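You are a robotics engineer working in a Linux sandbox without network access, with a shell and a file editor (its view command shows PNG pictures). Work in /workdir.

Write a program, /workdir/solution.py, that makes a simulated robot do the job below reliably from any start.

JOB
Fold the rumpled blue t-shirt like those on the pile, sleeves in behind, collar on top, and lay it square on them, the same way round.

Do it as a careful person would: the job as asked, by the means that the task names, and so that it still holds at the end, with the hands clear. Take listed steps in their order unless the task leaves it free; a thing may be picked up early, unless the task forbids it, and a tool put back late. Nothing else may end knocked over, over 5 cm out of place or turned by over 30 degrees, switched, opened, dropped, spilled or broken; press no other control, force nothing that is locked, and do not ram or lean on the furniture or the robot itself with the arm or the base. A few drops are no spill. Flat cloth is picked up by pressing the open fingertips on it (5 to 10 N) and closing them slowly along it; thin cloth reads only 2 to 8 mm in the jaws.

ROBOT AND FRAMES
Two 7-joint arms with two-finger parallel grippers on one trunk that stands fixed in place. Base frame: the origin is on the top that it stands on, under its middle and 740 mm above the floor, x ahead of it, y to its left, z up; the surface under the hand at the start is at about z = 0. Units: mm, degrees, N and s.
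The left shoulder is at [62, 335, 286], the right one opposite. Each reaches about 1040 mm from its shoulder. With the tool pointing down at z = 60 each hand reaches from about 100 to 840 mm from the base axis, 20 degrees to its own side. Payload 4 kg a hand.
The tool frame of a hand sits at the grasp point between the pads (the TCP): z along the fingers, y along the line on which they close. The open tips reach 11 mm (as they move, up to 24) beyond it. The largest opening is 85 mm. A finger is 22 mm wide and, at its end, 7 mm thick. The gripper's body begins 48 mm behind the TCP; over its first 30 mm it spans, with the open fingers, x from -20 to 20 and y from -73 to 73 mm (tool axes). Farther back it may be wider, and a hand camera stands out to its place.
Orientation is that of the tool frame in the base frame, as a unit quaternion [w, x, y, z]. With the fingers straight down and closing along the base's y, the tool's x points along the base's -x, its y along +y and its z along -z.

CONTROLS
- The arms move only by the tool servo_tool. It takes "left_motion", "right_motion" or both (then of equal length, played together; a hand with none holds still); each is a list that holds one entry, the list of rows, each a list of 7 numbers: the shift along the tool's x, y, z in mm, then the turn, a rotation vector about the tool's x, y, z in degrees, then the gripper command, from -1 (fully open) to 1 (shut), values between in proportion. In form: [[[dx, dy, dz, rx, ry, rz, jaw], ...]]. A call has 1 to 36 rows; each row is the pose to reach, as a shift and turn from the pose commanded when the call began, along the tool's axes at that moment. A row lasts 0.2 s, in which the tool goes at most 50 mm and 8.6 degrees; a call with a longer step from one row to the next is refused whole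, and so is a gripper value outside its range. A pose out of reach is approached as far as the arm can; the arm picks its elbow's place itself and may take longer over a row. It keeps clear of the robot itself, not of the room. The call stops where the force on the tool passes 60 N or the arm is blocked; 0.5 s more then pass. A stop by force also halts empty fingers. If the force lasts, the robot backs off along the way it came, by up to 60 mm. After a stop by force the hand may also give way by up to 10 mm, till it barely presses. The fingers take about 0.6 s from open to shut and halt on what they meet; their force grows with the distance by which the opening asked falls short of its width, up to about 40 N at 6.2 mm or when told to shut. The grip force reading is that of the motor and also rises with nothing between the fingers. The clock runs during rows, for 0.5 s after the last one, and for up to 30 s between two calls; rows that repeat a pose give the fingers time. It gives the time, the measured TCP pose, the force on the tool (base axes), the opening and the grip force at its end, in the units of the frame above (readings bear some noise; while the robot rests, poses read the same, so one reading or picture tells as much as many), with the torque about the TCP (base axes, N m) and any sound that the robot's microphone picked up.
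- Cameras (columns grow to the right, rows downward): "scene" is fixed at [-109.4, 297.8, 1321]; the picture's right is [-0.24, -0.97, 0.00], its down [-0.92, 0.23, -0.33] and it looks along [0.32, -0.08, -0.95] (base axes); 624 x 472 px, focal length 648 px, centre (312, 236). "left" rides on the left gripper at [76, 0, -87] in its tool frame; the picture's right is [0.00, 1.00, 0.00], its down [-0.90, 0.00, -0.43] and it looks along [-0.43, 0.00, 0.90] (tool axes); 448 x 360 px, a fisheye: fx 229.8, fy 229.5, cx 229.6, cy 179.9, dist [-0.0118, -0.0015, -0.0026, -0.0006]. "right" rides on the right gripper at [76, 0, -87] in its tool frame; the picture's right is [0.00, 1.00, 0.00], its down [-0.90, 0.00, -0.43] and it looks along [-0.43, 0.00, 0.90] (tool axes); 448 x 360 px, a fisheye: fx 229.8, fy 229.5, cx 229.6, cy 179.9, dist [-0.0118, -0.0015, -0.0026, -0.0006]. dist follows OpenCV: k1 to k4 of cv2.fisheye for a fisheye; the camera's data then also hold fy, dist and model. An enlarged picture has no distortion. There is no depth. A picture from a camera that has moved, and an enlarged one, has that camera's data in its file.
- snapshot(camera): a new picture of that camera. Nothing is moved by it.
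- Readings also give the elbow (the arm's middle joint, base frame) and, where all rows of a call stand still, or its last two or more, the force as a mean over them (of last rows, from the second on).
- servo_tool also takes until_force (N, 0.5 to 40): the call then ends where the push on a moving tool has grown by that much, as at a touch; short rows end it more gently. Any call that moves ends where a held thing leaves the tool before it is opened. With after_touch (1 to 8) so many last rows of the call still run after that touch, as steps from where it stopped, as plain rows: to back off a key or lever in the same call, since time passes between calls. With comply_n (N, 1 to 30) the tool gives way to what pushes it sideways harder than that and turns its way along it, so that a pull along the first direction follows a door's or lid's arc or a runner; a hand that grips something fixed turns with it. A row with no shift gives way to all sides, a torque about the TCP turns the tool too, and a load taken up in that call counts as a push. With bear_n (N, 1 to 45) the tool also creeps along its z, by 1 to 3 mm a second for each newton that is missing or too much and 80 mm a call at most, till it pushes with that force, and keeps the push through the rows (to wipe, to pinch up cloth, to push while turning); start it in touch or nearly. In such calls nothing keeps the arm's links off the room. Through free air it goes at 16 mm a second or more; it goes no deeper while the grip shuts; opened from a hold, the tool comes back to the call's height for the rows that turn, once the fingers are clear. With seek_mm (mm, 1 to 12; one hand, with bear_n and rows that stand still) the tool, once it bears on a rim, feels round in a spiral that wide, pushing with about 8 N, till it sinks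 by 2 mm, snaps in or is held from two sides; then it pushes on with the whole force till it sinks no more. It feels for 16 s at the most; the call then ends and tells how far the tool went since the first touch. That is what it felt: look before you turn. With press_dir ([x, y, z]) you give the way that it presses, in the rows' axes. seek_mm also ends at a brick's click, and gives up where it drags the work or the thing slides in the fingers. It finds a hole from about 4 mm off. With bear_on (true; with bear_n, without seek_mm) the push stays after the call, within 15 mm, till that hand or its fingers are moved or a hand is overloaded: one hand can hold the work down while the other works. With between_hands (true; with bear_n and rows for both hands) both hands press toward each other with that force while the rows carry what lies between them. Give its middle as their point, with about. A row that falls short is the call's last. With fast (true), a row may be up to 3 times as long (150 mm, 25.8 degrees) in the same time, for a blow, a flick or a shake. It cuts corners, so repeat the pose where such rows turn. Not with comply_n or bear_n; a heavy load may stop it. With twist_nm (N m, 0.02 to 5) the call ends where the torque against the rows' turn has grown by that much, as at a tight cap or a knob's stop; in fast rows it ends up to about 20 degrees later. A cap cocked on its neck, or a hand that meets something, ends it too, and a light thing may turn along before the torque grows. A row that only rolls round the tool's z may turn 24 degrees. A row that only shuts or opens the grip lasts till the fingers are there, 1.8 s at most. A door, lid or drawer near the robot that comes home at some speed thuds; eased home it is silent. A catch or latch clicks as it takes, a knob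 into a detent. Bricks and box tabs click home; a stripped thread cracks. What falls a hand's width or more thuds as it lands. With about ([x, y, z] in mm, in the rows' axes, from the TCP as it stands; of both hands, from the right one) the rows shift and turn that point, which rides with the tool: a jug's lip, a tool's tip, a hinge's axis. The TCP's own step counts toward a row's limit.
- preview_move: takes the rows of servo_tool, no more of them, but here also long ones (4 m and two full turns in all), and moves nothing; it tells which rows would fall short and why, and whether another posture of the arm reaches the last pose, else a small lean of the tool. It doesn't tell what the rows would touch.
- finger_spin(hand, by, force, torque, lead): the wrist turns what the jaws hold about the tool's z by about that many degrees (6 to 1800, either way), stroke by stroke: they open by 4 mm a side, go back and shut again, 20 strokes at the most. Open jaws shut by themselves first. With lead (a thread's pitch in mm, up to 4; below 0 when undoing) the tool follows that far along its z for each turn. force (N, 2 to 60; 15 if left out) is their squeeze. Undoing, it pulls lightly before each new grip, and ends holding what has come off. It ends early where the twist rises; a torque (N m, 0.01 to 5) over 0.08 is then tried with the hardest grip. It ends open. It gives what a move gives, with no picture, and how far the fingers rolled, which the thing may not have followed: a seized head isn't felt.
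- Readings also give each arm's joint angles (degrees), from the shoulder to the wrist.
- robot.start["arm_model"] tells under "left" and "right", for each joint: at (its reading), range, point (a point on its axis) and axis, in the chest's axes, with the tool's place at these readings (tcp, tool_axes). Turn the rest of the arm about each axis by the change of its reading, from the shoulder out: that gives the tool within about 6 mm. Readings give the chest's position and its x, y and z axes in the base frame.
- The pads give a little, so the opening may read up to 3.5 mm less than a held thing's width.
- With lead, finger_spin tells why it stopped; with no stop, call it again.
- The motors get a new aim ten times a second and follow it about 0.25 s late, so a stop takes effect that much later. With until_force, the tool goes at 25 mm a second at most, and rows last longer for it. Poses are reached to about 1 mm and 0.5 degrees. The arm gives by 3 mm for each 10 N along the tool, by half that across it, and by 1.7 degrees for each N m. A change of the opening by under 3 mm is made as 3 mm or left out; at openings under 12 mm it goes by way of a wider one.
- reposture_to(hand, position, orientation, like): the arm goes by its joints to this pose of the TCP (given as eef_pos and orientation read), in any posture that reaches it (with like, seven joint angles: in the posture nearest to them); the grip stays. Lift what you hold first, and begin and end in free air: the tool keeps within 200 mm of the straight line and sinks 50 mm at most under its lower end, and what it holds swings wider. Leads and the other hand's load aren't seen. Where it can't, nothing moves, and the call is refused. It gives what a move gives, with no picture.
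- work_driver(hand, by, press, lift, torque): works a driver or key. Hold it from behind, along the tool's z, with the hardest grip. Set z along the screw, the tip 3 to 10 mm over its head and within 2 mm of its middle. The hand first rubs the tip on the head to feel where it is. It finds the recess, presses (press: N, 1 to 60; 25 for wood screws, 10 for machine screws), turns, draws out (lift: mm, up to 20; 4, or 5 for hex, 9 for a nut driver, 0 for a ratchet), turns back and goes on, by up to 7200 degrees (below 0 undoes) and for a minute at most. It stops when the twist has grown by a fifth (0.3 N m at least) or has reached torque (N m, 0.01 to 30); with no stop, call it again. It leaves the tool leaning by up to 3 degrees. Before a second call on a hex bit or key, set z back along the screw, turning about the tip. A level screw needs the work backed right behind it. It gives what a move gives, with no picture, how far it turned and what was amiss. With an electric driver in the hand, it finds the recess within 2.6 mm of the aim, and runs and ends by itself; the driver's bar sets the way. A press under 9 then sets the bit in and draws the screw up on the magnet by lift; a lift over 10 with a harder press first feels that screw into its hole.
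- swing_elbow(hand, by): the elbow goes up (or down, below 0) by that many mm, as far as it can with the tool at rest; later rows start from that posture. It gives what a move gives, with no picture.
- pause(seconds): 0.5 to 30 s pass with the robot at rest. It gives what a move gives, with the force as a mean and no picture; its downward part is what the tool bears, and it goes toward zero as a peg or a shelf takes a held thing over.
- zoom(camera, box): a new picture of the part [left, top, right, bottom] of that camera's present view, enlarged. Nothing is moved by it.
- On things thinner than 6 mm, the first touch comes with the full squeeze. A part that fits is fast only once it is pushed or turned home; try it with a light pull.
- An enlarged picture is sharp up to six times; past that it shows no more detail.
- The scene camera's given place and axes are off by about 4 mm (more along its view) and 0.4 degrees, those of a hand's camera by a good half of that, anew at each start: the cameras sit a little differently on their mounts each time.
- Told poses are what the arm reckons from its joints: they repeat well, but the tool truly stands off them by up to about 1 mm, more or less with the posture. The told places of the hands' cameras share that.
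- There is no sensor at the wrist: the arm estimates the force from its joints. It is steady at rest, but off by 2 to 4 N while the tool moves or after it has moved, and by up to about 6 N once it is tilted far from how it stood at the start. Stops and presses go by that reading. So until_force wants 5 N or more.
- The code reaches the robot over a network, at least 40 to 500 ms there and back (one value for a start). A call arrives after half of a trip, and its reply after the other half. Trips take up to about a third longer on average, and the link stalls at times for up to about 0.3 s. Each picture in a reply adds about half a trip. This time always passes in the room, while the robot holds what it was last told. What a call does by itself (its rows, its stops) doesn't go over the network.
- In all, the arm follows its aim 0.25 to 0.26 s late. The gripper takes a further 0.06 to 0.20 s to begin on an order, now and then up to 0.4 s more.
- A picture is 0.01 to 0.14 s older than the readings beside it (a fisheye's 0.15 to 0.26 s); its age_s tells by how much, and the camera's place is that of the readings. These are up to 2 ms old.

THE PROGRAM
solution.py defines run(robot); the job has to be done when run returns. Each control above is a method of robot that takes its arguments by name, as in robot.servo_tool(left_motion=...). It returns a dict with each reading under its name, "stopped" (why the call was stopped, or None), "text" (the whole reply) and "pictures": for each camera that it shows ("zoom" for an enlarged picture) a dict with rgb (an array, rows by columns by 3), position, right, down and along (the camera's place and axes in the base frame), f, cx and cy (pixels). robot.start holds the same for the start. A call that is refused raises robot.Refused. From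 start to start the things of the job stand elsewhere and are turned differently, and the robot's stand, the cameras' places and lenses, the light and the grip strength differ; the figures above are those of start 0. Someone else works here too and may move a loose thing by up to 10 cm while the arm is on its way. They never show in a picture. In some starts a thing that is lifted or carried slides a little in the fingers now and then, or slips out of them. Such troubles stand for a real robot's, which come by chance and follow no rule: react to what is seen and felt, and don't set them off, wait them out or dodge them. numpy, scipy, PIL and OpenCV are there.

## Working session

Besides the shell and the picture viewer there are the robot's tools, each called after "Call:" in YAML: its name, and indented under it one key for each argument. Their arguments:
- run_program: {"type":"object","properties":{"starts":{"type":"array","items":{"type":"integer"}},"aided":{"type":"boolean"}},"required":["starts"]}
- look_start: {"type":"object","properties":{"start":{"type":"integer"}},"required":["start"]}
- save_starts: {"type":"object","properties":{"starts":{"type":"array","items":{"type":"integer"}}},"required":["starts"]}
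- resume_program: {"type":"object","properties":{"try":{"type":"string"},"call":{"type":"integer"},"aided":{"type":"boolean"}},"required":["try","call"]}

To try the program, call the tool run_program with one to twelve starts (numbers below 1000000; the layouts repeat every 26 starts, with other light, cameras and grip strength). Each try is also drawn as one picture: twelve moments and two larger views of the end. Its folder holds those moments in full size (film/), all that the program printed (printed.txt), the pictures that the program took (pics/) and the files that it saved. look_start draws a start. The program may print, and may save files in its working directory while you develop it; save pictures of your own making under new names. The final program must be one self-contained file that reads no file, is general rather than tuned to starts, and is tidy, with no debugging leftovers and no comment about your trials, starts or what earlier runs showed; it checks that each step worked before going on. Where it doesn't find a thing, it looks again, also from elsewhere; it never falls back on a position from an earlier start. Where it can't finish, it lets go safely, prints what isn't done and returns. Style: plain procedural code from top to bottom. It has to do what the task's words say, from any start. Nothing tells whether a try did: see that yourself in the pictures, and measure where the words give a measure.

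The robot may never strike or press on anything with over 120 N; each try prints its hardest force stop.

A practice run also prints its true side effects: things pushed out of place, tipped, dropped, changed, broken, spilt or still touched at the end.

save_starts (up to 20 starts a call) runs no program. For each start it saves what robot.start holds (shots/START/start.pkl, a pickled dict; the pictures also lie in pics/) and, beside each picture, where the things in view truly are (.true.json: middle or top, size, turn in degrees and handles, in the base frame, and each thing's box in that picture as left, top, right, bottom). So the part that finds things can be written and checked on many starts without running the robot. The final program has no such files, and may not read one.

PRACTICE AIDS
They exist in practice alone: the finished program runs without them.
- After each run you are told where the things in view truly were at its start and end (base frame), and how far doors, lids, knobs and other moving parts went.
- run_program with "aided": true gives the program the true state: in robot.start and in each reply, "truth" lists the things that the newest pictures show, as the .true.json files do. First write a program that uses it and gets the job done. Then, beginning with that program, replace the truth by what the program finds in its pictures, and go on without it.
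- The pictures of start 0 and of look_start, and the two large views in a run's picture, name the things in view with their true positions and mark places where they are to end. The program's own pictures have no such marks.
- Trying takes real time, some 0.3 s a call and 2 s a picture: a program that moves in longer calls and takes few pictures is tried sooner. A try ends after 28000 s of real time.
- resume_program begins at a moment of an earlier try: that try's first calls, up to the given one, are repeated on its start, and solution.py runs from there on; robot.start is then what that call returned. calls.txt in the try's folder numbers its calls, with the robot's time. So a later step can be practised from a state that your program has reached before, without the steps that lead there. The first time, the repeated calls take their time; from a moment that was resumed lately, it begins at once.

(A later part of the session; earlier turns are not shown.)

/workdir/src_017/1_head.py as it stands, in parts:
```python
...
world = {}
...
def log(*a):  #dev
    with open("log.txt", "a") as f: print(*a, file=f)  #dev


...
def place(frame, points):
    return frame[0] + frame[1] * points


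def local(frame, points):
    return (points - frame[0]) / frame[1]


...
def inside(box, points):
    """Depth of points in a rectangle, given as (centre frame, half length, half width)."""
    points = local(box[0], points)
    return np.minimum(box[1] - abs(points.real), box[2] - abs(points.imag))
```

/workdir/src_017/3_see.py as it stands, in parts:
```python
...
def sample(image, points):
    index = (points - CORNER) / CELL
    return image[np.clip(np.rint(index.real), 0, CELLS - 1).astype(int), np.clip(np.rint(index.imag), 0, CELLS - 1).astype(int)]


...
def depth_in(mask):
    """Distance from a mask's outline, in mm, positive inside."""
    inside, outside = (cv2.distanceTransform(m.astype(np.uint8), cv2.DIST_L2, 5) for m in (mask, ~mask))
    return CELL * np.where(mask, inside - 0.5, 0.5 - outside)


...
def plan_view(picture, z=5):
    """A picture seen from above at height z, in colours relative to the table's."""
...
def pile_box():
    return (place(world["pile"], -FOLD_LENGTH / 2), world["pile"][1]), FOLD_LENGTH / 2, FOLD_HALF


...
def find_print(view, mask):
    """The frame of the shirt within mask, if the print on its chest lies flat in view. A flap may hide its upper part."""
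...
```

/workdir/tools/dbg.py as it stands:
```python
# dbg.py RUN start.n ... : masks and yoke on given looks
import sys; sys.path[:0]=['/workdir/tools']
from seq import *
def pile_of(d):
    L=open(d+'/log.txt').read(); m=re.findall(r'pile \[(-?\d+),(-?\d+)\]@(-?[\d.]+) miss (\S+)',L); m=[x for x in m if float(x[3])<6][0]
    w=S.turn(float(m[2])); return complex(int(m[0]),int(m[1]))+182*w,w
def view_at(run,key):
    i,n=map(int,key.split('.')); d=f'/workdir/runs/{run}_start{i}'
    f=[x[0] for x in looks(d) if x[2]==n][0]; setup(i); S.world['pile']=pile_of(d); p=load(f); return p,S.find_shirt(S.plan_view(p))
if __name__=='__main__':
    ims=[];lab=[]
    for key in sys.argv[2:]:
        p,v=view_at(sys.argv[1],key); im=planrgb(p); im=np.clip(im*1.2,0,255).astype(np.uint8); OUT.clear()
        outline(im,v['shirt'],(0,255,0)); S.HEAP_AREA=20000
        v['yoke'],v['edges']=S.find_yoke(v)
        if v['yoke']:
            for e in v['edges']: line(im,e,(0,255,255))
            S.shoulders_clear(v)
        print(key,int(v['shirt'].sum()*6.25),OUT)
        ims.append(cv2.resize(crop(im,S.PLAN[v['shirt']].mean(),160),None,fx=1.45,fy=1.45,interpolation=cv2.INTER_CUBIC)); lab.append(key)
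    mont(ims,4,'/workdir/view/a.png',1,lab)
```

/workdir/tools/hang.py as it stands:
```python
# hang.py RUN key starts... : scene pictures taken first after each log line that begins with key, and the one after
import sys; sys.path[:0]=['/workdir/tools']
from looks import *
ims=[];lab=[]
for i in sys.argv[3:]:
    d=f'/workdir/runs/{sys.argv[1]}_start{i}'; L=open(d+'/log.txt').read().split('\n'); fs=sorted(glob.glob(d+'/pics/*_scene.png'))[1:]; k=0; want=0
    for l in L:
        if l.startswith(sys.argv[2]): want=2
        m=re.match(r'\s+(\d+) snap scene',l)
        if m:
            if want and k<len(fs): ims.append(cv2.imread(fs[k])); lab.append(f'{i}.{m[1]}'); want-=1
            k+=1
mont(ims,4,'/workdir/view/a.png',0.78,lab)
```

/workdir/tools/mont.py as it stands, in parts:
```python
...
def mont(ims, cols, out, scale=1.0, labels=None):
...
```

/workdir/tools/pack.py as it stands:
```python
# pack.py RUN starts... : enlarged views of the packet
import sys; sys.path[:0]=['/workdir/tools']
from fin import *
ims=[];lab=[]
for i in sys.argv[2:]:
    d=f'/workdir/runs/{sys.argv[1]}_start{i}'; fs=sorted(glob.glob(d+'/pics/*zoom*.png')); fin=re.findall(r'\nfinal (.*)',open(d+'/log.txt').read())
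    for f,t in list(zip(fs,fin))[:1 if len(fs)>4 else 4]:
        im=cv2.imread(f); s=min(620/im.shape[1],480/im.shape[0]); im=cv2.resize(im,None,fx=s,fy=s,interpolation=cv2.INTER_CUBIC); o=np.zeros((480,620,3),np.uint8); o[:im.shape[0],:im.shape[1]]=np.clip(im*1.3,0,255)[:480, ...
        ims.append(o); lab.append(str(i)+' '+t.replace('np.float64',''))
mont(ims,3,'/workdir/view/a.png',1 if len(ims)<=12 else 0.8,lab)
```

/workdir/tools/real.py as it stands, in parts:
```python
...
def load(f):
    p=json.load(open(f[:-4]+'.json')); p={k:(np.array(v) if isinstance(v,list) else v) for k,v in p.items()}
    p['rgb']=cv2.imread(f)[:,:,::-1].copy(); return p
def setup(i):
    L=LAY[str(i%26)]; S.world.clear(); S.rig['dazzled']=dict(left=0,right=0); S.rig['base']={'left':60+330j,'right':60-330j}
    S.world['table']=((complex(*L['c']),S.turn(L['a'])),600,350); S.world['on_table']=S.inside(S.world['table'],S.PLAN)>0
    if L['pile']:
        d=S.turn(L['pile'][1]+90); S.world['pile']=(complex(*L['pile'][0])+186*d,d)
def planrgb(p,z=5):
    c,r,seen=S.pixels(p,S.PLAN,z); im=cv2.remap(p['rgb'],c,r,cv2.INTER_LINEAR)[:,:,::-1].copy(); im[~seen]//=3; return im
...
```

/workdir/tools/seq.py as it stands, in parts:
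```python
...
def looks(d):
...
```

```bash
cd /workdir; s=35; n=$(grep -n "^final" runs/017_start$s/log.txt | sed -n 2p | cut -d: -f1); tail -n +$n runs/017_start$s/log.txt | grep -v "snap\|^   past" | cut -c1-235 | head -16; python3 tools/pack.py 017 26 27 29 31 35 47 49 80 88
```

```text
final ('[-10,0]', np.float64(0.6)) past 31 sticks 16
  181 zoom right
off pile right [-228,-356]
  182 t 544.5 real 5125  l[352,501,426] f[1,-2,1] o85.2 J[-12,3,20,82,0,96,1] r[-197,-373,424] f[0,1,3] o85.2 J[-51,-45,46,93,35,118,-35]
  183 t 547.0 real 5133  l[352,501,426] f[1,-2,1] o85.2 J[-12,3,20,82,0,96,1] r[-228,-355,78] f[1,-1,1] o50.4 J[-46,-81,74,135,73,94,-41]
  184 t 559.2 real 5278  l[352,501,426] f[1,-2,1] o85.2 J[-12,3,20,82,0,96,1] r[-228,-355,68] f[-3,0,7] o0.0 J[-46,-82,76,136,75,93,-42]
TROUBLE the right hand has lost the shirt
  185 t 562.1 real 5308  l[352,501,426] f[1,-2,1] o85.2 J[-12,3,20,82,0,96,1] r[-228,-356,68] f[-1,-1,2] o49.6 J[-46,-82,76,136,75,93,-42]
  186 t 564.1 real 5321  l[352,501,426] f[1,-2,1] o85.2 J[-12,3,20,82,0,96,1] r[-228,-355,222] f[-1,0,2] o49.6 J[-50,-64,59,121,52,100,-32]
  187 t 565.7 real 5323  l[352,501,426] f[1,-2,1] o50.4 J[-12,3,20,82,0,96,1] r[-228,-355,222] f[-1,0,2] o49.6 J[-50,-65,59,121,52,100,-32]
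  188 t 567.4 real 5325  l[352,501,480] f[-1,1,-3] o50.4 J[-12,4,20,71,-1,104,2] r[-228,-355,222] f[-1,0,2] o49.6 J[-50,-65,59,121,52,100,-32]
  189 t 569.0 real 5327  l[352,501,425] f[1,1,-1] o85.2 J[-12,3,19,82,0,95,1] r[-197,-376,422] f[-1,0,1] o85.2 J[-59,-39,51,93,31,111,-25]
print [-135,-329]@-38.0 140 0.85
final ('[-6,0]', np.float64(1.6)) past 30 sticks 18
  193 zoom right
off pile right [-228,-356]
```

View /workdir/view/a.png

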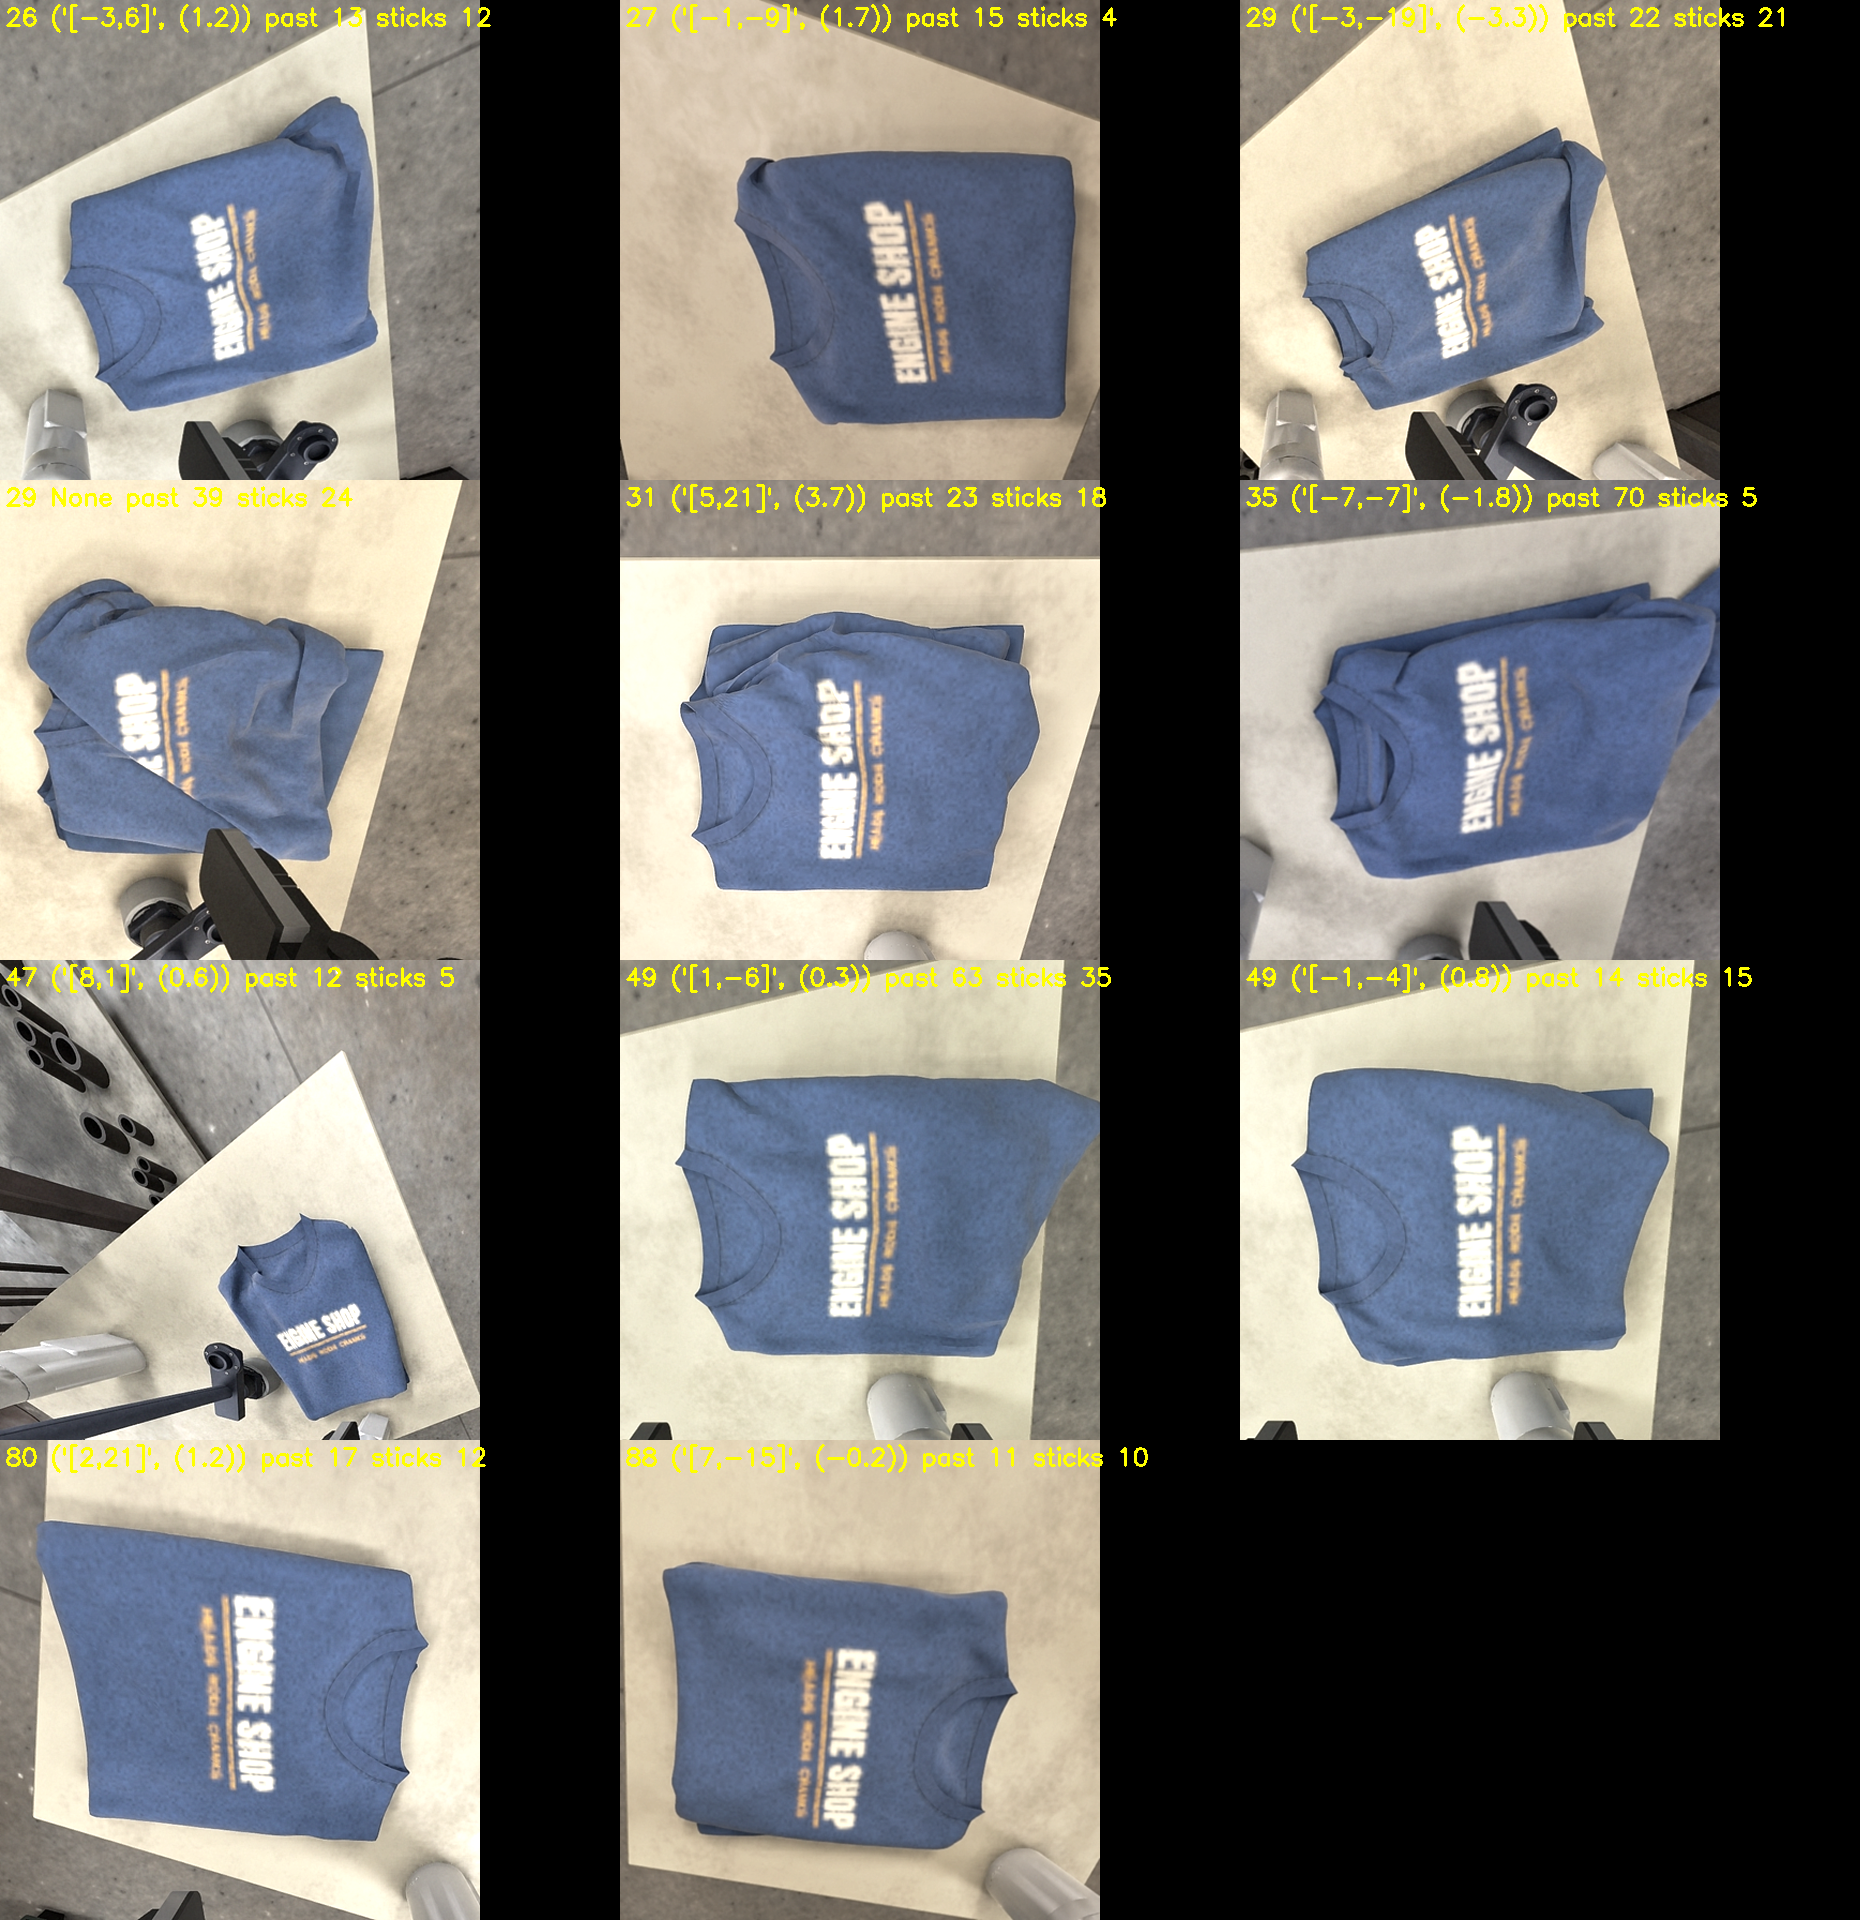

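```bash
cd /workdir; for s in 26 29 35 49 27; do echo == $s; grep -A14 "^side fold" runs/017_start$s/log.txt | grep -v "snap" | cut -c1-220 | sed 's/stopped in row.*got//' | grep -v "as was asked" | head -10; done
```

```text
== 26
side fold [278,247]@133.3 1 left cost 58 [[236,74],[403,-104]] to [-110,-354]@-50.2 [[-57,-184],[-213,3]]
  67 t 193.1 real 1645  l[236,74,28] f[-1,0,2] o49.9 J[41,35,-20,131,36,19,-45] r[402,-99,29] f[0,0,2] o50.4 J[28,41,-20,114,44,35,52]
  68 t 201.1 real 1790  l[238,74,28] f[1,1,7] o7.1 J[41,34,-19,132,36,18,-45] r[402,-100,29] f[-1,0,8] o6.0 J[28,41,-20,114,44,35,52]
  69 t 205.7 real 1898  l[378,211,559] f[-1,1,-2] o6.9 J[-10,-2,-28,63,-2,103,28] r[543,29,555] f[0,2,1] o4.8 J[25,31,-38,27,26,98,89]
   OFF right [0,1,-4] 0.4 []
  70 t 207.5 real 1926  l[372,217,559] f[2,-1,-1] o6.9 J[-11
   OFF left [3,-5,-2] 0.3 [""]
   OFF right [-3,5,-1] 0.7 [""]
taut 251 from 243, grips 244
  71 t 217.0 real 2176  l[-124,-245,574] f[-2,2,-1] o5.3 J[48,27,-79,65,10,56,113] r[-305,-80,581] f[2,-2,0] o4.4 J[3,-24,-87,44,-45,115,-129]
== 29
side fold [178,261]@165.7 1 left cost 64 [[253,88],[480,30]] to [-95,-305]@-53.7 [[-43,-124],[-182,66]]
  86 t 223.4 real 2476  l[252,89,26] f[0,1,1] o50.0 J[38,34,-17,132,33,18,-70] r[478,29,28] f[-1,2,2] o50.0 J[45,48,-1,90,14,38,110]
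  87 t 230.8 real 2608  l[253,88,28] f[0,1,7] o7.2 J[39,34,-17,132,33,18,-70] r[479,30,30] f[0,1,7] o7.2 J[44,48,-1,89,14,39,110]
  88 t 234.2 real 2665  l[298,284,557] f[2,1,0] o6.8 J[-6,-18,-7,76,-6,103,11] r[521,212,550] f[1,0,-2] o4.8 J[48,32,-8,31,8,75,114]
   OFF left [3,1,-4] 0.5 []
   OFF right [-1,1,-6] 0.3 []
  89 t 235.7 real 2687  l[289,286,556] f[4,0,-1] o6.8 J[-6,
   OFF left [4,-1,0] 0.5 [""]
   OFF right [-6,1,2] 1.1 [""]
taut 243 from 234, grips 235
== 35
side fold [195,273]@140.1 1 left cost 54 [[195,79],[372,-69]] to [-122,-339]@-39.7 [[-122,-145],[-300,2]]
  66 t 186.1 real 1685  l[194,80,27] f[1,0,1] o49.2 J[47,34,-19,136,42,16,-64] r[368,-64,28] f[1,0,3] o49.2 J[34,42,-23,115,49,37,46]
  67 t 194.2 real 1843  l[195,80,28] f[0,-1,7] o3.6 J[47,33,-19,136,42,16,-64] r[368,-64,30] f[0,-1,7] o4.0 J[34,41,-23,115,49,37,46]
   steered 18 ['[3,-2]', '[9,-7]']
  68 t 198.7 real 1919  l[315,234,558] f[2,-2,-3] o3.6 J[-7,-13,-16,72,-7,103,28] r[493,80,557] f[0,-1,1] o4.0 J[30,31,-43,28,29,99,88]
  69 t 200.3 real 1941  l[311,240,558] f[4,-3,-2] o3.6 J[-9
   OFF left [4,-4,-3] 0.7 [""]
   OFF right [-3,4,-3] 0.7 [""]
taut 239 from 230, grips 231
  70 t 209.3 real 2081  l[-164,-227,568] f[1,3,1] o3.6 J[52,29,-73,65,-6,57,108] r[-357,-99,571] f[1,0,3] o4.0 J[32,-19,-69,73,-55,88,-131]
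== 49
side fold [117,39]@169.7 1 left cost 81 [[193,-126],[429,-169]] to [284,-611]@-9.3 [[205,-447],[-32,-408]]
  64 t 171.8 real 1747  l[193,-126,27] f[-1,1,3] o50.0 J[58,47,-24,100,28,40,-88] r[430,-170,28] f[1,1,2] o50.3 J[33,38,14,115,-18,29,-16]
  65 t 179.2 real 1880  l[194,-127,29] f[-1,1,7] o3.7 J[58,46,-24,100,28,40,-87] r[430,-170,28] f[1,-1,7] o6.8 J[33,38,14,115,-18,28,-16]
  66 t 183.0 real 1947  l[227,73,559] f[0,1,0] o3.7 J[23,-7,-25,67,-5,104,-40] r[461,21,556] f[0,0,-2] o4.4 J[49,22,18,35,-10,103,-47]
   OFF right [1,0,-4] 0.1 []
  67 t 184.7 real 1969  l[220,76,558] f[4,0,-1] o3.7 J[23,-9
   OFF left [5,-2,-3] 0.5 [""]
   OFF right [-5,2,0] 0.5 [""]
taut 249 from 241, grips 240
   steered 7 ['[-25,-9]', '[2,2]']
== 27
side fold [204,58]@133.9 1 left cost 0 [[174,-127],[338,-297]] to [591,-285]@61.3 [[406,-312],[293,-519]]
  65 t 192.9 real 2101  l[174,-126,27] f[-1,0,3] o50.0 J[58,47,-28,101,32,40,-57] r[337,-298,26] f[0,-1,1] o50.8 J[2,32,-5,138,16,11,-68]
  66 t 200.5 real 2300  l[174,-127,29] f[0,0,7] o6.8 J[58,47,-28,101,32,40,-57] r[338,-298,29] f[0,1,7] o8.0 J[2,31,-6,137,16,12,-68]
  67 t 203.8 real 2366  l[314,14,560] f[1,-3,-2] o5.2 J[22,9,-39,53,8,104,-11] r[476,-163,558] f[1,0,0] o7.2 J[10,13,-18,48,6,104,-71]
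  68 t 205.5 real 2387  l[310,20,558] f[2,-4,-1] o5.2 J[21,8
   OFF left [4,-5,-3] 0.5 [""]
   OFF right [-5,3,-2] 0.4 [""]
taut 244 from 237, grips 236
  69 t 209.7 real 2449  l[501,-352,576] f[-1,-4,-4] o4.8 J[48,42,-39,27,38,58,51] r[394,-579,585] f[1,1,-1] o6.8 J[-27,6,13,50,-2,104,-80]
   OFF left [-4,-1,1] 0.3 []
```

```bash
cd /workdir; python3 tools/hang.py 017 "side fold" 26 29 35 49 27 47
```

```text
(no output)
```

View /workdir/view/a.png

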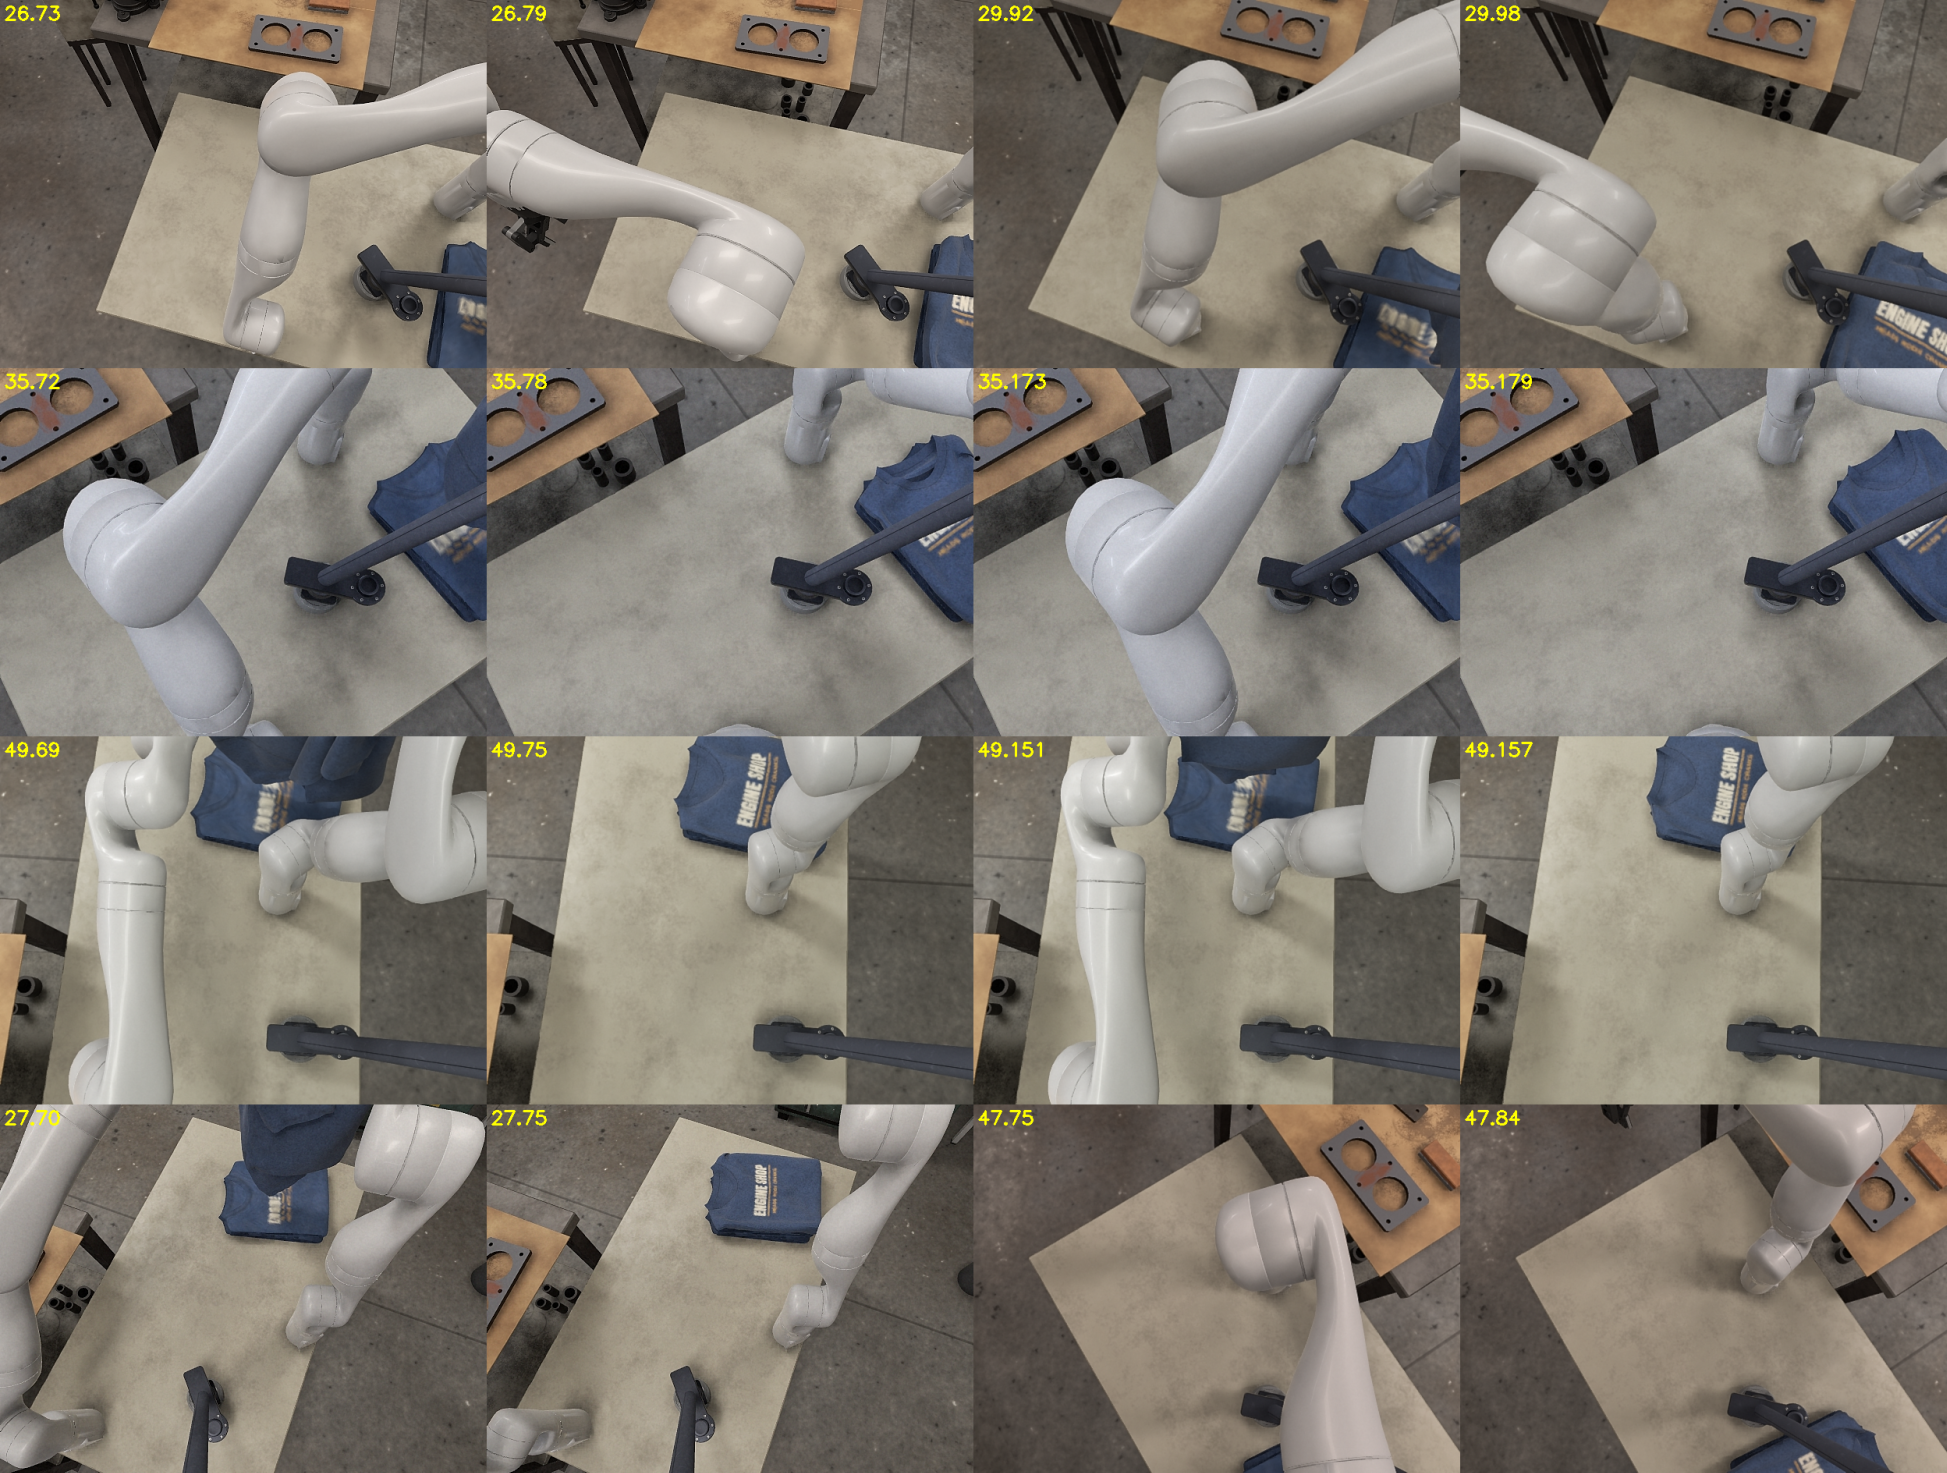

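```bash
cd /workdir; cat > tools/opn.py <<'E'
import re,glob,sys
for d in sorted(sum([glob.glob(f'/workdir/runs/{r}_start*') for r in sys.argv[1:]],[])):
    try: L=open(d+'/log.txt').read().split('\n')
    except: continue
    for j,l in enumerate(L):
        if l.startswith('side fold'):
            c=l.split()[4]; o=[]; fin=''
            for x in L[j+1:]:
                if x.startswith('final') or x.startswith('TROUBLE'): fin=x[:70].replace('np.float64',''); break
                m=re.findall(r' o([\d.]+) J',x)
                if m and max(map(float,m))<20: o.append(m if c=='left' else m[::-1])
            ln=[x for x in L[:j] if x.startswith('lengths')][-1]
            print(d[14:],int(d.split('start')[1])%26,'C',' '.join(a for a,b in o),'| W',' '.join(b for a,b in o),'|',ln[8:],'|',fin)
E
python3 tools/opn.py 013 014 015 016 017
```

```text
Traceback (most recent call last):
  File "/workdir/tools/opn.py", line 12, in <module>
    ln=[x for x in L[:j] if x.startswith('lengths')][-1]
       ~~~~~~~~~~~~~~~~~~~~~~~~~~~~~~~~~~~~~~~~~~~~~^^^^
IndexError: list index out of range
```

```bash
cd /workdir; sed -i "s/ln=\[x for x in L\[:j\] if x.startswith('lengths')\]\[-1\]/ln=(['']+[x for x in L[:j] if x.startswith('lengths')])[-1]/" tools/opn.py; python3 tools/opn.py 013 014 015 016 017
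```

```text
013_start0 0 C  | W  |  | 
013_start0 0 C  | W  |  | 
013_start1 1 C  | W  |  | 
013_start14 14 C  | W  |  | 
013_start14 14 C  | W  |  | 
013_start15 15 C  | W  |  | 
013_start15 15 C  | W  |  | 
013_start18 18 C  | W  |  | 
013_start21 21 C  | W  |  | 
013_start21 21 C  | W  |  | 
013_start23 23 C  | W  |  | 
013_start23 23 C  | W  |  | 
013_start24 24 C  | W  |  | 
013_start24 24 C  | W  |  | 
013_start3 3 C  | W  |  | 
013_start3 3 C  | W  |  | 
013_start5 5 C  | W  |  | 
013_start5 5 C  | W  |  | 
013_start6 6 C  | W  |  | 
013_start9 9 C  | W  |  | 
013_start9 9 C  | W  |  | 
014_start0 0 C  | W  |  | 
014_start0 0 C  | W  |  | 
014_start14 14 C  | W  |  | 
014_start14 14 C  | W  |  | 
014_start15 15 C  | W  |  | 
014_start2 2 C  | W  |  | 
014_start2 2 C  | W  |  | 
014_start21 21 C  | W  |  | 
014_start21 21 C  | W  |  | 
014_start24 24 C  | W  |  | 
014_start24 24 C  | W  |  | 
014_start3 3 C  | W  |  | 
014_start3 3 C  | W  |  | 
014_start5 5 C  | W  |  | 
014_start9 9 C  | W  |  | 
014_start9 9 C  | W  |  | 
015_start0 0 C  | W  |  | 
015_start0 0 C  | W  |  | 
015_start14 14 C  | W  |  | 
015_start14 14 C  | W  |  | 
015_start21 21 C  | W  |  | 
015_start21 21 C  | W  |  | 
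015_start23 23 C  | W  |  | 
015_start24 24 C  | W  |  | 
015_start24 24 C  | W  |  | 
015_start3 3 C  | W  |  | 
015_start3 3 C  | W  |  | 
015_start5 5 C  | W  |  | 
015_start9 9 C  | W  |  | 
015_start9 9 C  | W  |  | 
016_start12 12 C 7.1 5.1 5.1 4.8 | W 6.8 6.5 6.5 5.1 | 351 skew 1.0 [245,246] | final ('[-3,-1]', (1.3))
016_start21 21 C 7.2 6.5 6.5 6.0 6.0 | W 4.3 4.3 4.3 4.1 4.1 | 354 skew -0.9 [245,244] | final None
016_start4 4 C 6.9 6.9 6.4 6.4 | W 4.1 4.1 4.1 4.1 | 362 skew 1.9 [246,236] | final ('[-1,-2]', (0.6))
016_start7 7 C 6.5 6.5 6.5 6.1 | W 3.4 3.4 3.4 3.4 | 353 skew 1.4 [246,238] | final ('[5,7]', (2.8))
016_start9 9 C 4.7 4.7 4.7 4.3 4.3 | W 7.2 6.8 6.8 5.0 5.0 | 357 skew 1.1 [246,234] | final ('[-9,-14]', (-3.9))
017_start26 0 C 7.1 6.9 6.9 5.3 5.3 | W 6.0 4.8 4.8 4.4 4.4 | 363 skew -0.4 [246,230] | final ('[-3,6]', (1.2)) past 13 sticks 12
017_start27 1 C 6.8 5.2 5.2 4.8 | W 8.0 7.2 7.2 6.8 | 371 skew -1.1 [246,233] | final ('[-1,-9]', (1.7)) past 15 sticks 4
017_start29 3 C 7.2 6.8 6.8 6.0 6.0 | W 7.2 4.8 4.8 4.5 4.5 | 372 skew 1.3 [238,246] | final ('[-3,-19]', (-3.3)) past 22 sticks 21
017_start31 5 C 5.1 4.8 4.8 4.5 | W 7.5 6.9 6.9 6.0 | 361 skew -1.3 [246,232] | final ('[5,21]', (3.7)) past 23 sticks 18
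017_start35 9 C 3.6 3.6 3.6 3.6 3.6 | W 4.0 4.0 4.0 4.0 4.0 | 376 skew -0.5 [246,228] | final ('[-7,-7]', (-1.8)) past 70 sticks 5
017_start35 9 C 4.8 4.8 4.8 4.4 4.4 | W 7.2 6.8 6.8 6.0 6.0 | 369 skew -3.5 [242,233] | final ('[-10,0]', (0.6)) past 31 sticks 16
017_start47 21 C 6.8 6.5 6.5 5.2 | W 7.6 7.2 7.2 6.8 | 371 skew -1.1 [245,246] | final ('[8,1]', (0.6)) past 12 sticks 5
017_start49 23 C 3.7 3.7 3.7 3.7 | W 6.8 4.4 4.4 4.4 | 367 skew -1.2 [246,237] | final ('[1,-6]', (0.3)) past 63 sticks 35
017_start49 23 C 5.1 5.1 5.1 4.4 | W 4.1 3.7 3.7 3.7 | 362 skew -0.6 [246,233] | final ('[-1,-4]', (0.8)) past 14 sticks 15
017_start80 2 C 5.2 5.2 5.2 4.8 | W 6.8 6.8 6.8 6.5 | 370 skew -2.3 [229,246] | final ('[2,21]', (1.2)) past 17 sticks 12
017_start88 10 C 6.7 6.7 6.4 6.4 | W 6.4 6.1 6.1 4.9 | 363 skew 0.2 [229,246] | final ('[7,-15]', (-0.2)) past 11 sticks 10
```

```bash
cd /workdir; for s in 26 29 47 27 88; do echo == $s; grep -A24 "^side fold" runs/017_start$s/log.txt | sed -n '/^taut/,$p' | grep -v "snap" | cut -c1-200 | head -7; done; ls runs/017_start26/film
```

```text
== 26
taut 251 from 243, grips 244
  71 t 217.0 real 2176  l[-124,-245,574] f[-2,2,-1] o5.3 J[48,27,-79,65,10,56,113] r[-305,-80,581] f[2,-2,0] o4.4 J[3,-24,-87,44,-45,115,-129]
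   OFF right [0,5,0] 0.8 []
  72 t 218.6 real 2202  l[-135,-252,576] f[-1,2,-2] o5.3 J[45,29,-83,70,10,48,118] r[-304,-78,584] f[2,-2,0] o4.4 J[4,-24,-86,45,-45,114,-129]
  74 t 226.8 real 2352  l[-72,-198,89] f[-1,1,-1] o35.6 J[77,45,-39,97,38,37,98] r[-237,-9,89] f[0,0,0] o36.3 J[-7,-56,-105,105,-60,69,-88]
  75 t 228.8 real 2375  l[-66,-187,226] f[0,0,0] o35.6 J[74,34,-47,88,30,58,104] r[-237,-11,226] f[0,1,1] o36.3 J[-1,-47,-94,94,-45,82,-98]
  76 t 233.8 real 2381  l[307,-67,425] f[0,1,0] o35.6 J[46,24,-21,56,8,101,100] r[71,-151,425] f[-1,0,0] o36.3 J[65,-19,-12,99,-4,99,-19]
== 29
taut 243 from 234, grips 235
   steered 8 ['[-29,0]', '[9,9]']
  90 t 244.3 real 2829  l[-71,-186,566] f[-2,3,-2] o6.0 J[74,24,-44,39,6,96,95] r[-292,-89,558] f[3,-3,-1] o4.5 J[7,-23,-87,51,-40,113,-127]
   OFF right [0,5,-7] 0.6 []
  91 t 246.5 real 2868  l[-126,-191,583] f[-4,4,-1] o6.0 J[58,22,-58,54,-9,76,125] r[-281,-14,585] f[1,-4,0] o4.5 J[0,-29,-84,41,-37,110,-127]
   OFF left [0,0,4] 0.4 []
  93 t 253.2 real 2993  l[-57,-142,87] f[-2,2,0] o35.5 J[80,40,-30,102,21,38,114] r[-208,53,89] f[1,1,-1] o36.5 J[-11,-62,-104,96,-53,68,-92]
== 47
taut 245 from 237, grips 236
  74 t 212.6 real 2178  l[-227,99,585] f[2,2,0] o5.2 J[28,-18,-69,57,-32,109,27] r[-34,236,572] f[-3,-3,1] o6.8 J[59,18,-56,57,15,72,-70]
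   OFF right [3,3,-8] 0.8 []
   steered 5 ['[-13,-13]', '[2,19]']
  76 t 223.0 real 2365  l[-173,20,88] f[-1,1,1] o36.0 J[-18,-36,-134,115,-29,40,43] r[24,172,88] f[0,0,0] o36.4 J[68,46,-42,95,37,50,-85]
   OFF right [4,3,0] 0.4 []
  77 t 224.9 real 2383  l[-179,24,225] f[-1,0,1] o36.0 J[-8,-25,-122,103,-16,63,32] r[26,170,224] f[0,-1,-1] o36.4 J[66,36,-48,84,28,69,-79]
== 27
taut 244 from 237, grips 236
  69 t 209.7 real 2449  l[501,-352,576] f[-1,-4,-4] o4.8 J[48,42,-39,27,38,58,51] r[394,-579,585] f[1,1,-1] o6.8 J[-27,6,13,50,-2,104,-80]
   OFF left [-4,-1,1] 0.3 []
  71 t 216.3 real 2558  l[430,-319,88] f[1,-2,-1] o35.6 J[54,73,-37,26,37,78,50] r[313,-538,88] f[0,-1,0] o36.4 J[-32,24,10,127,-8,30,-71]
  72 t 218.1 real 2580  l[425,-311,223] f[0,0,-1] o35.6 J[53,62,-38,27,35,84,50] r[313,-537,225] f[0,-1,-2] o36.4 J[-27,8,14,115,-2,57,-77]
  73 t 221.4 real 2585  l[358,500,420] f[0,-1,1] o85.2 J[-43,4,-14,81,1,94,-1] r[424,-542,425] f[1,-1,-1] o85.2 J[-28,15,3,67,0,98,1]
   OFF left [4,0,-4] 0.6 []
== 88
taut 254 from 244, grips 244
  70 t 183.2 real 2250  l[284,141,587] f[4,0,0] o6.4 J[7,-11,-21,65,-8,105,-37] r[533,153,578] f[-2,-2,0] o4.9 J[38,30,-24,30,19,81,-44]
  72 t 189.0 real 2405  l[300,40,90] f[0,2,2] o36.5 J[35,30,-21,117,18,36,-74] r[554,62,86] f[0,-1,0] o35.7 J[29,57,-23,60,21,66,-44]
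   OFF right [0,-5,-2] 0.3 []
  73 t 190.6 real 2421  l[300,40,226] f[1,-1,0] o36.5 J[29,16,-27,106,9,60,-65] r[554,62,224] f[0,-1,0] o35.7 J[30,50,-25,47,20,85,-42]
  74 t 193.2 real 2424  l[416,202,426] f[-1,1,1] o84.7 J[-29,34,-96,73,36,108,24] r[352,-498,425] f[-1,-1,-1] o85.3 J[-43,4,-14,81,1,95,-1]
print [190,164]@-173.5 140 0.91
00_0s.png
01_22s.png
02_44s.png
03_56s.png
04_78s.png
05_93s.png
06_120s.png
07_141s.png
08_163s.png
09_186s.png
10_219s.png
11_241s.png
```

```bash
cd /workdir; cat tools/fin.py; cat tools/looks.py | head -40
```

```text
# fin.py RUN starts... : the doubled shirt in its own frame and the packet in the pile's frame, 1 px = 1 mm
import sys; sys.path[:0]=['/workdir/tools']
from seq import *
def framed(p,frame,z,half=300,top=110,bot=490):
    P=S.place(frame,(top-np.arange(top+bot))[:,None]+1j*(half-np.arange(2*half)))
    c,r,seen=S.pixels(p,P,z); im=cv2.remap(np.ascontiguousarray(p['rgb'][...,::-1]),c,r,cv2.INTER_CUBIC)
    im=np.clip(im*1.35,0,255).astype(np.uint8); im[~seen]//=2
    q=lambda a:(int(half-a.imag),int(top-a.real))
    o=np.r_[S.top_edge(np.linspace(-143,143,41)),-364+143j,-364-143j]
    for a in np.r_[o,np.arange(-364,-30,12)+143j,np.arange(-364,-30,12)-143j,-364+1j*np.arange(-143,143,12)]: cv2.circle(im,q(a),1,(0,255,255),-1)
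    return im
def frames(d,key):
    return [(complex(int(m[1]),int(m[2])),S.turn(float(m[3]))) for m in re.finditer(key+r' \[(-?\d+),(-?\d+)\]@(-?[\d.]+)',open(d+'/log.txt').read())]
if __name__=='__main__':
    ims=[];lab=[]
    for i in sys.argv[2:]:
        d=f'/workdir/runs/{sys.argv[1]}_start{i}'; Ls=looks(d); F={'length':frames(d,'length fold'),'side':frames(d,'side fold')}; pl=frames(d,'\npile')[-1]
        for w in('length','side','final'):
            f=[x for x in Ls if x[1]==w]
            if not f: ims.append(np.zeros((600,600,3),np.uint8)); lab.append(''); continue
            ims.append(framed(load(f[-1][0]),F[w][-1] if w in F else (pl[0]+182*pl[1],pl[1]),60 if w=='final' else 6)); lab.append(f'{i} {w}')
    mont(ims,3 if len(ims)<=9 else 6,'/workdir/view/a.png',1 if len(ims)<=9 else 0.55,lab)
# plan views of the pictures on which a yoke search was made: looks.py RUN which starts...
import sys; sys.path[:0]=['/workdir/tools']
from real import *
import re
def snaps(d):
    # (file, following log lines) for each hand picture
    L=open(d+'/log.txt').read().split('\n'); fs={c:sorted(glob.glob(d+f'/pics/*_{c}.png'))[1:] for c in('left','right','scene')}; k={c:0 for c in fs}; out=[]
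    for j,l in enumerate(L):
        m=re.match(r'\s+\d+ snap (\w+)',l)
        if m:
            c=m.group(1); nxt=[x for x in L[j+1:j+3] if not x.startswith(' ')]
            if k[c]<len(fs[c]): out.append((fs[c][k[c]],c,nxt[0] if nxt else ''))
            k[c]+=1
    return out
def draw(f,i,half=200,z=5,c=None):
    setup(i); p=load(f); v=S.find_shirt(S.plan_view(p)); im=planrgb(p,z)
    for b in (0,60+330j,60-330j): line(im,b+45*S.turn(np.arange(0,360,20)),(255,255,0),True)
    return crop(im,c if c is not None else S.PLAN[v['shirt']].mean() if v['shirt'].any() else 300-200j,half)
if __name__=='__main__':
    ims=[];lab=[]
    for i in sys.argv[3:]:
        ys=[s for s in snaps(f'/workdir/runs/{sys.argv[1]}_start{i}') if s[2].startswith('yoke') and s[1]!='scene']
        for k in map(int,sys.argv[2].split(',')):
            if k<len(ys): ims.append(draw(ys[k][0],int(i))); lab.append(f'{i}.{k}')
    mont(ims,4 if len(ims)<=12 else 6,'/workdir/view/a.png',1.0 if len(ims)<=12 else 0.75,lab)
```

```bash
cd /workdir; cat > tools/smooth.py <<'E'
import sys; sys.path[:0]=['/workdir/tools']
from fin import *
from dbg import pile_of
from scipy import ndimage
ims=[];lab=[]
for run in sys.argv[1:]:
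  for d in sorted(glob.glob(f'/workdir/runs/{run}_start*')):
    i=int(d.split('start')[1])
    for f,w,n in [x for x in looks(d) if x[1]=='final' and x[0]][:2]:
        setup(i); S.world['pile']=pile_of(d); p=load(f); v=S.plan_view(p,56)
        ch=S.find_print(v,S.inside(S.pile_box(),S.PLAN)>-40)
        if not ch: continue
        P=S.place(ch,(40-2.5*np.arange(180))[:,None]+1j*(200-2.5*np.arange(160)))
        L=np.log(np.maximum(v['blue'],0.02))
        g=abs(ndimage.gaussian_filter(L,1.0)-ndimage.gaussian_filter(L,3))
        q=S.local(ch,S.PLAN)
        face=(S.depth_in(v['cloth'])>22)&(S.inside(S.pile_box(),S.PLAN)>5)&~((abs(q.real+192)<62)&(abs(q.imag)<125))&(abs(q+5)>118)&(q.real<-70)
        a=[int((g[face]>t).sum()*6.25) for t in(0.04,0.06,0.09)]
        rgb=planrgb(p,56); im=S.sample(rgb,P); im=np.clip(im*1.3,0,255).astype(np.uint8)
        gm=np.clip(S.sample(g,P)*2000,0,255).astype(np.uint8); gm=np.dstack([gm,gm,gm]); gm[~S.sample(face,P),0]=150
        ims.append(cv2.resize(np.hstack([im,gm]),None,fx=1.48,fy=1.48,interpolation=cv2.INTER_CUBIC)); lab.append(f'{i}.{n} {a}')
mont(ims,4,'/workdir/view/a.png',1,lab)
E
python3 tools/smooth.py 016 017
```

```text
(no output)
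```

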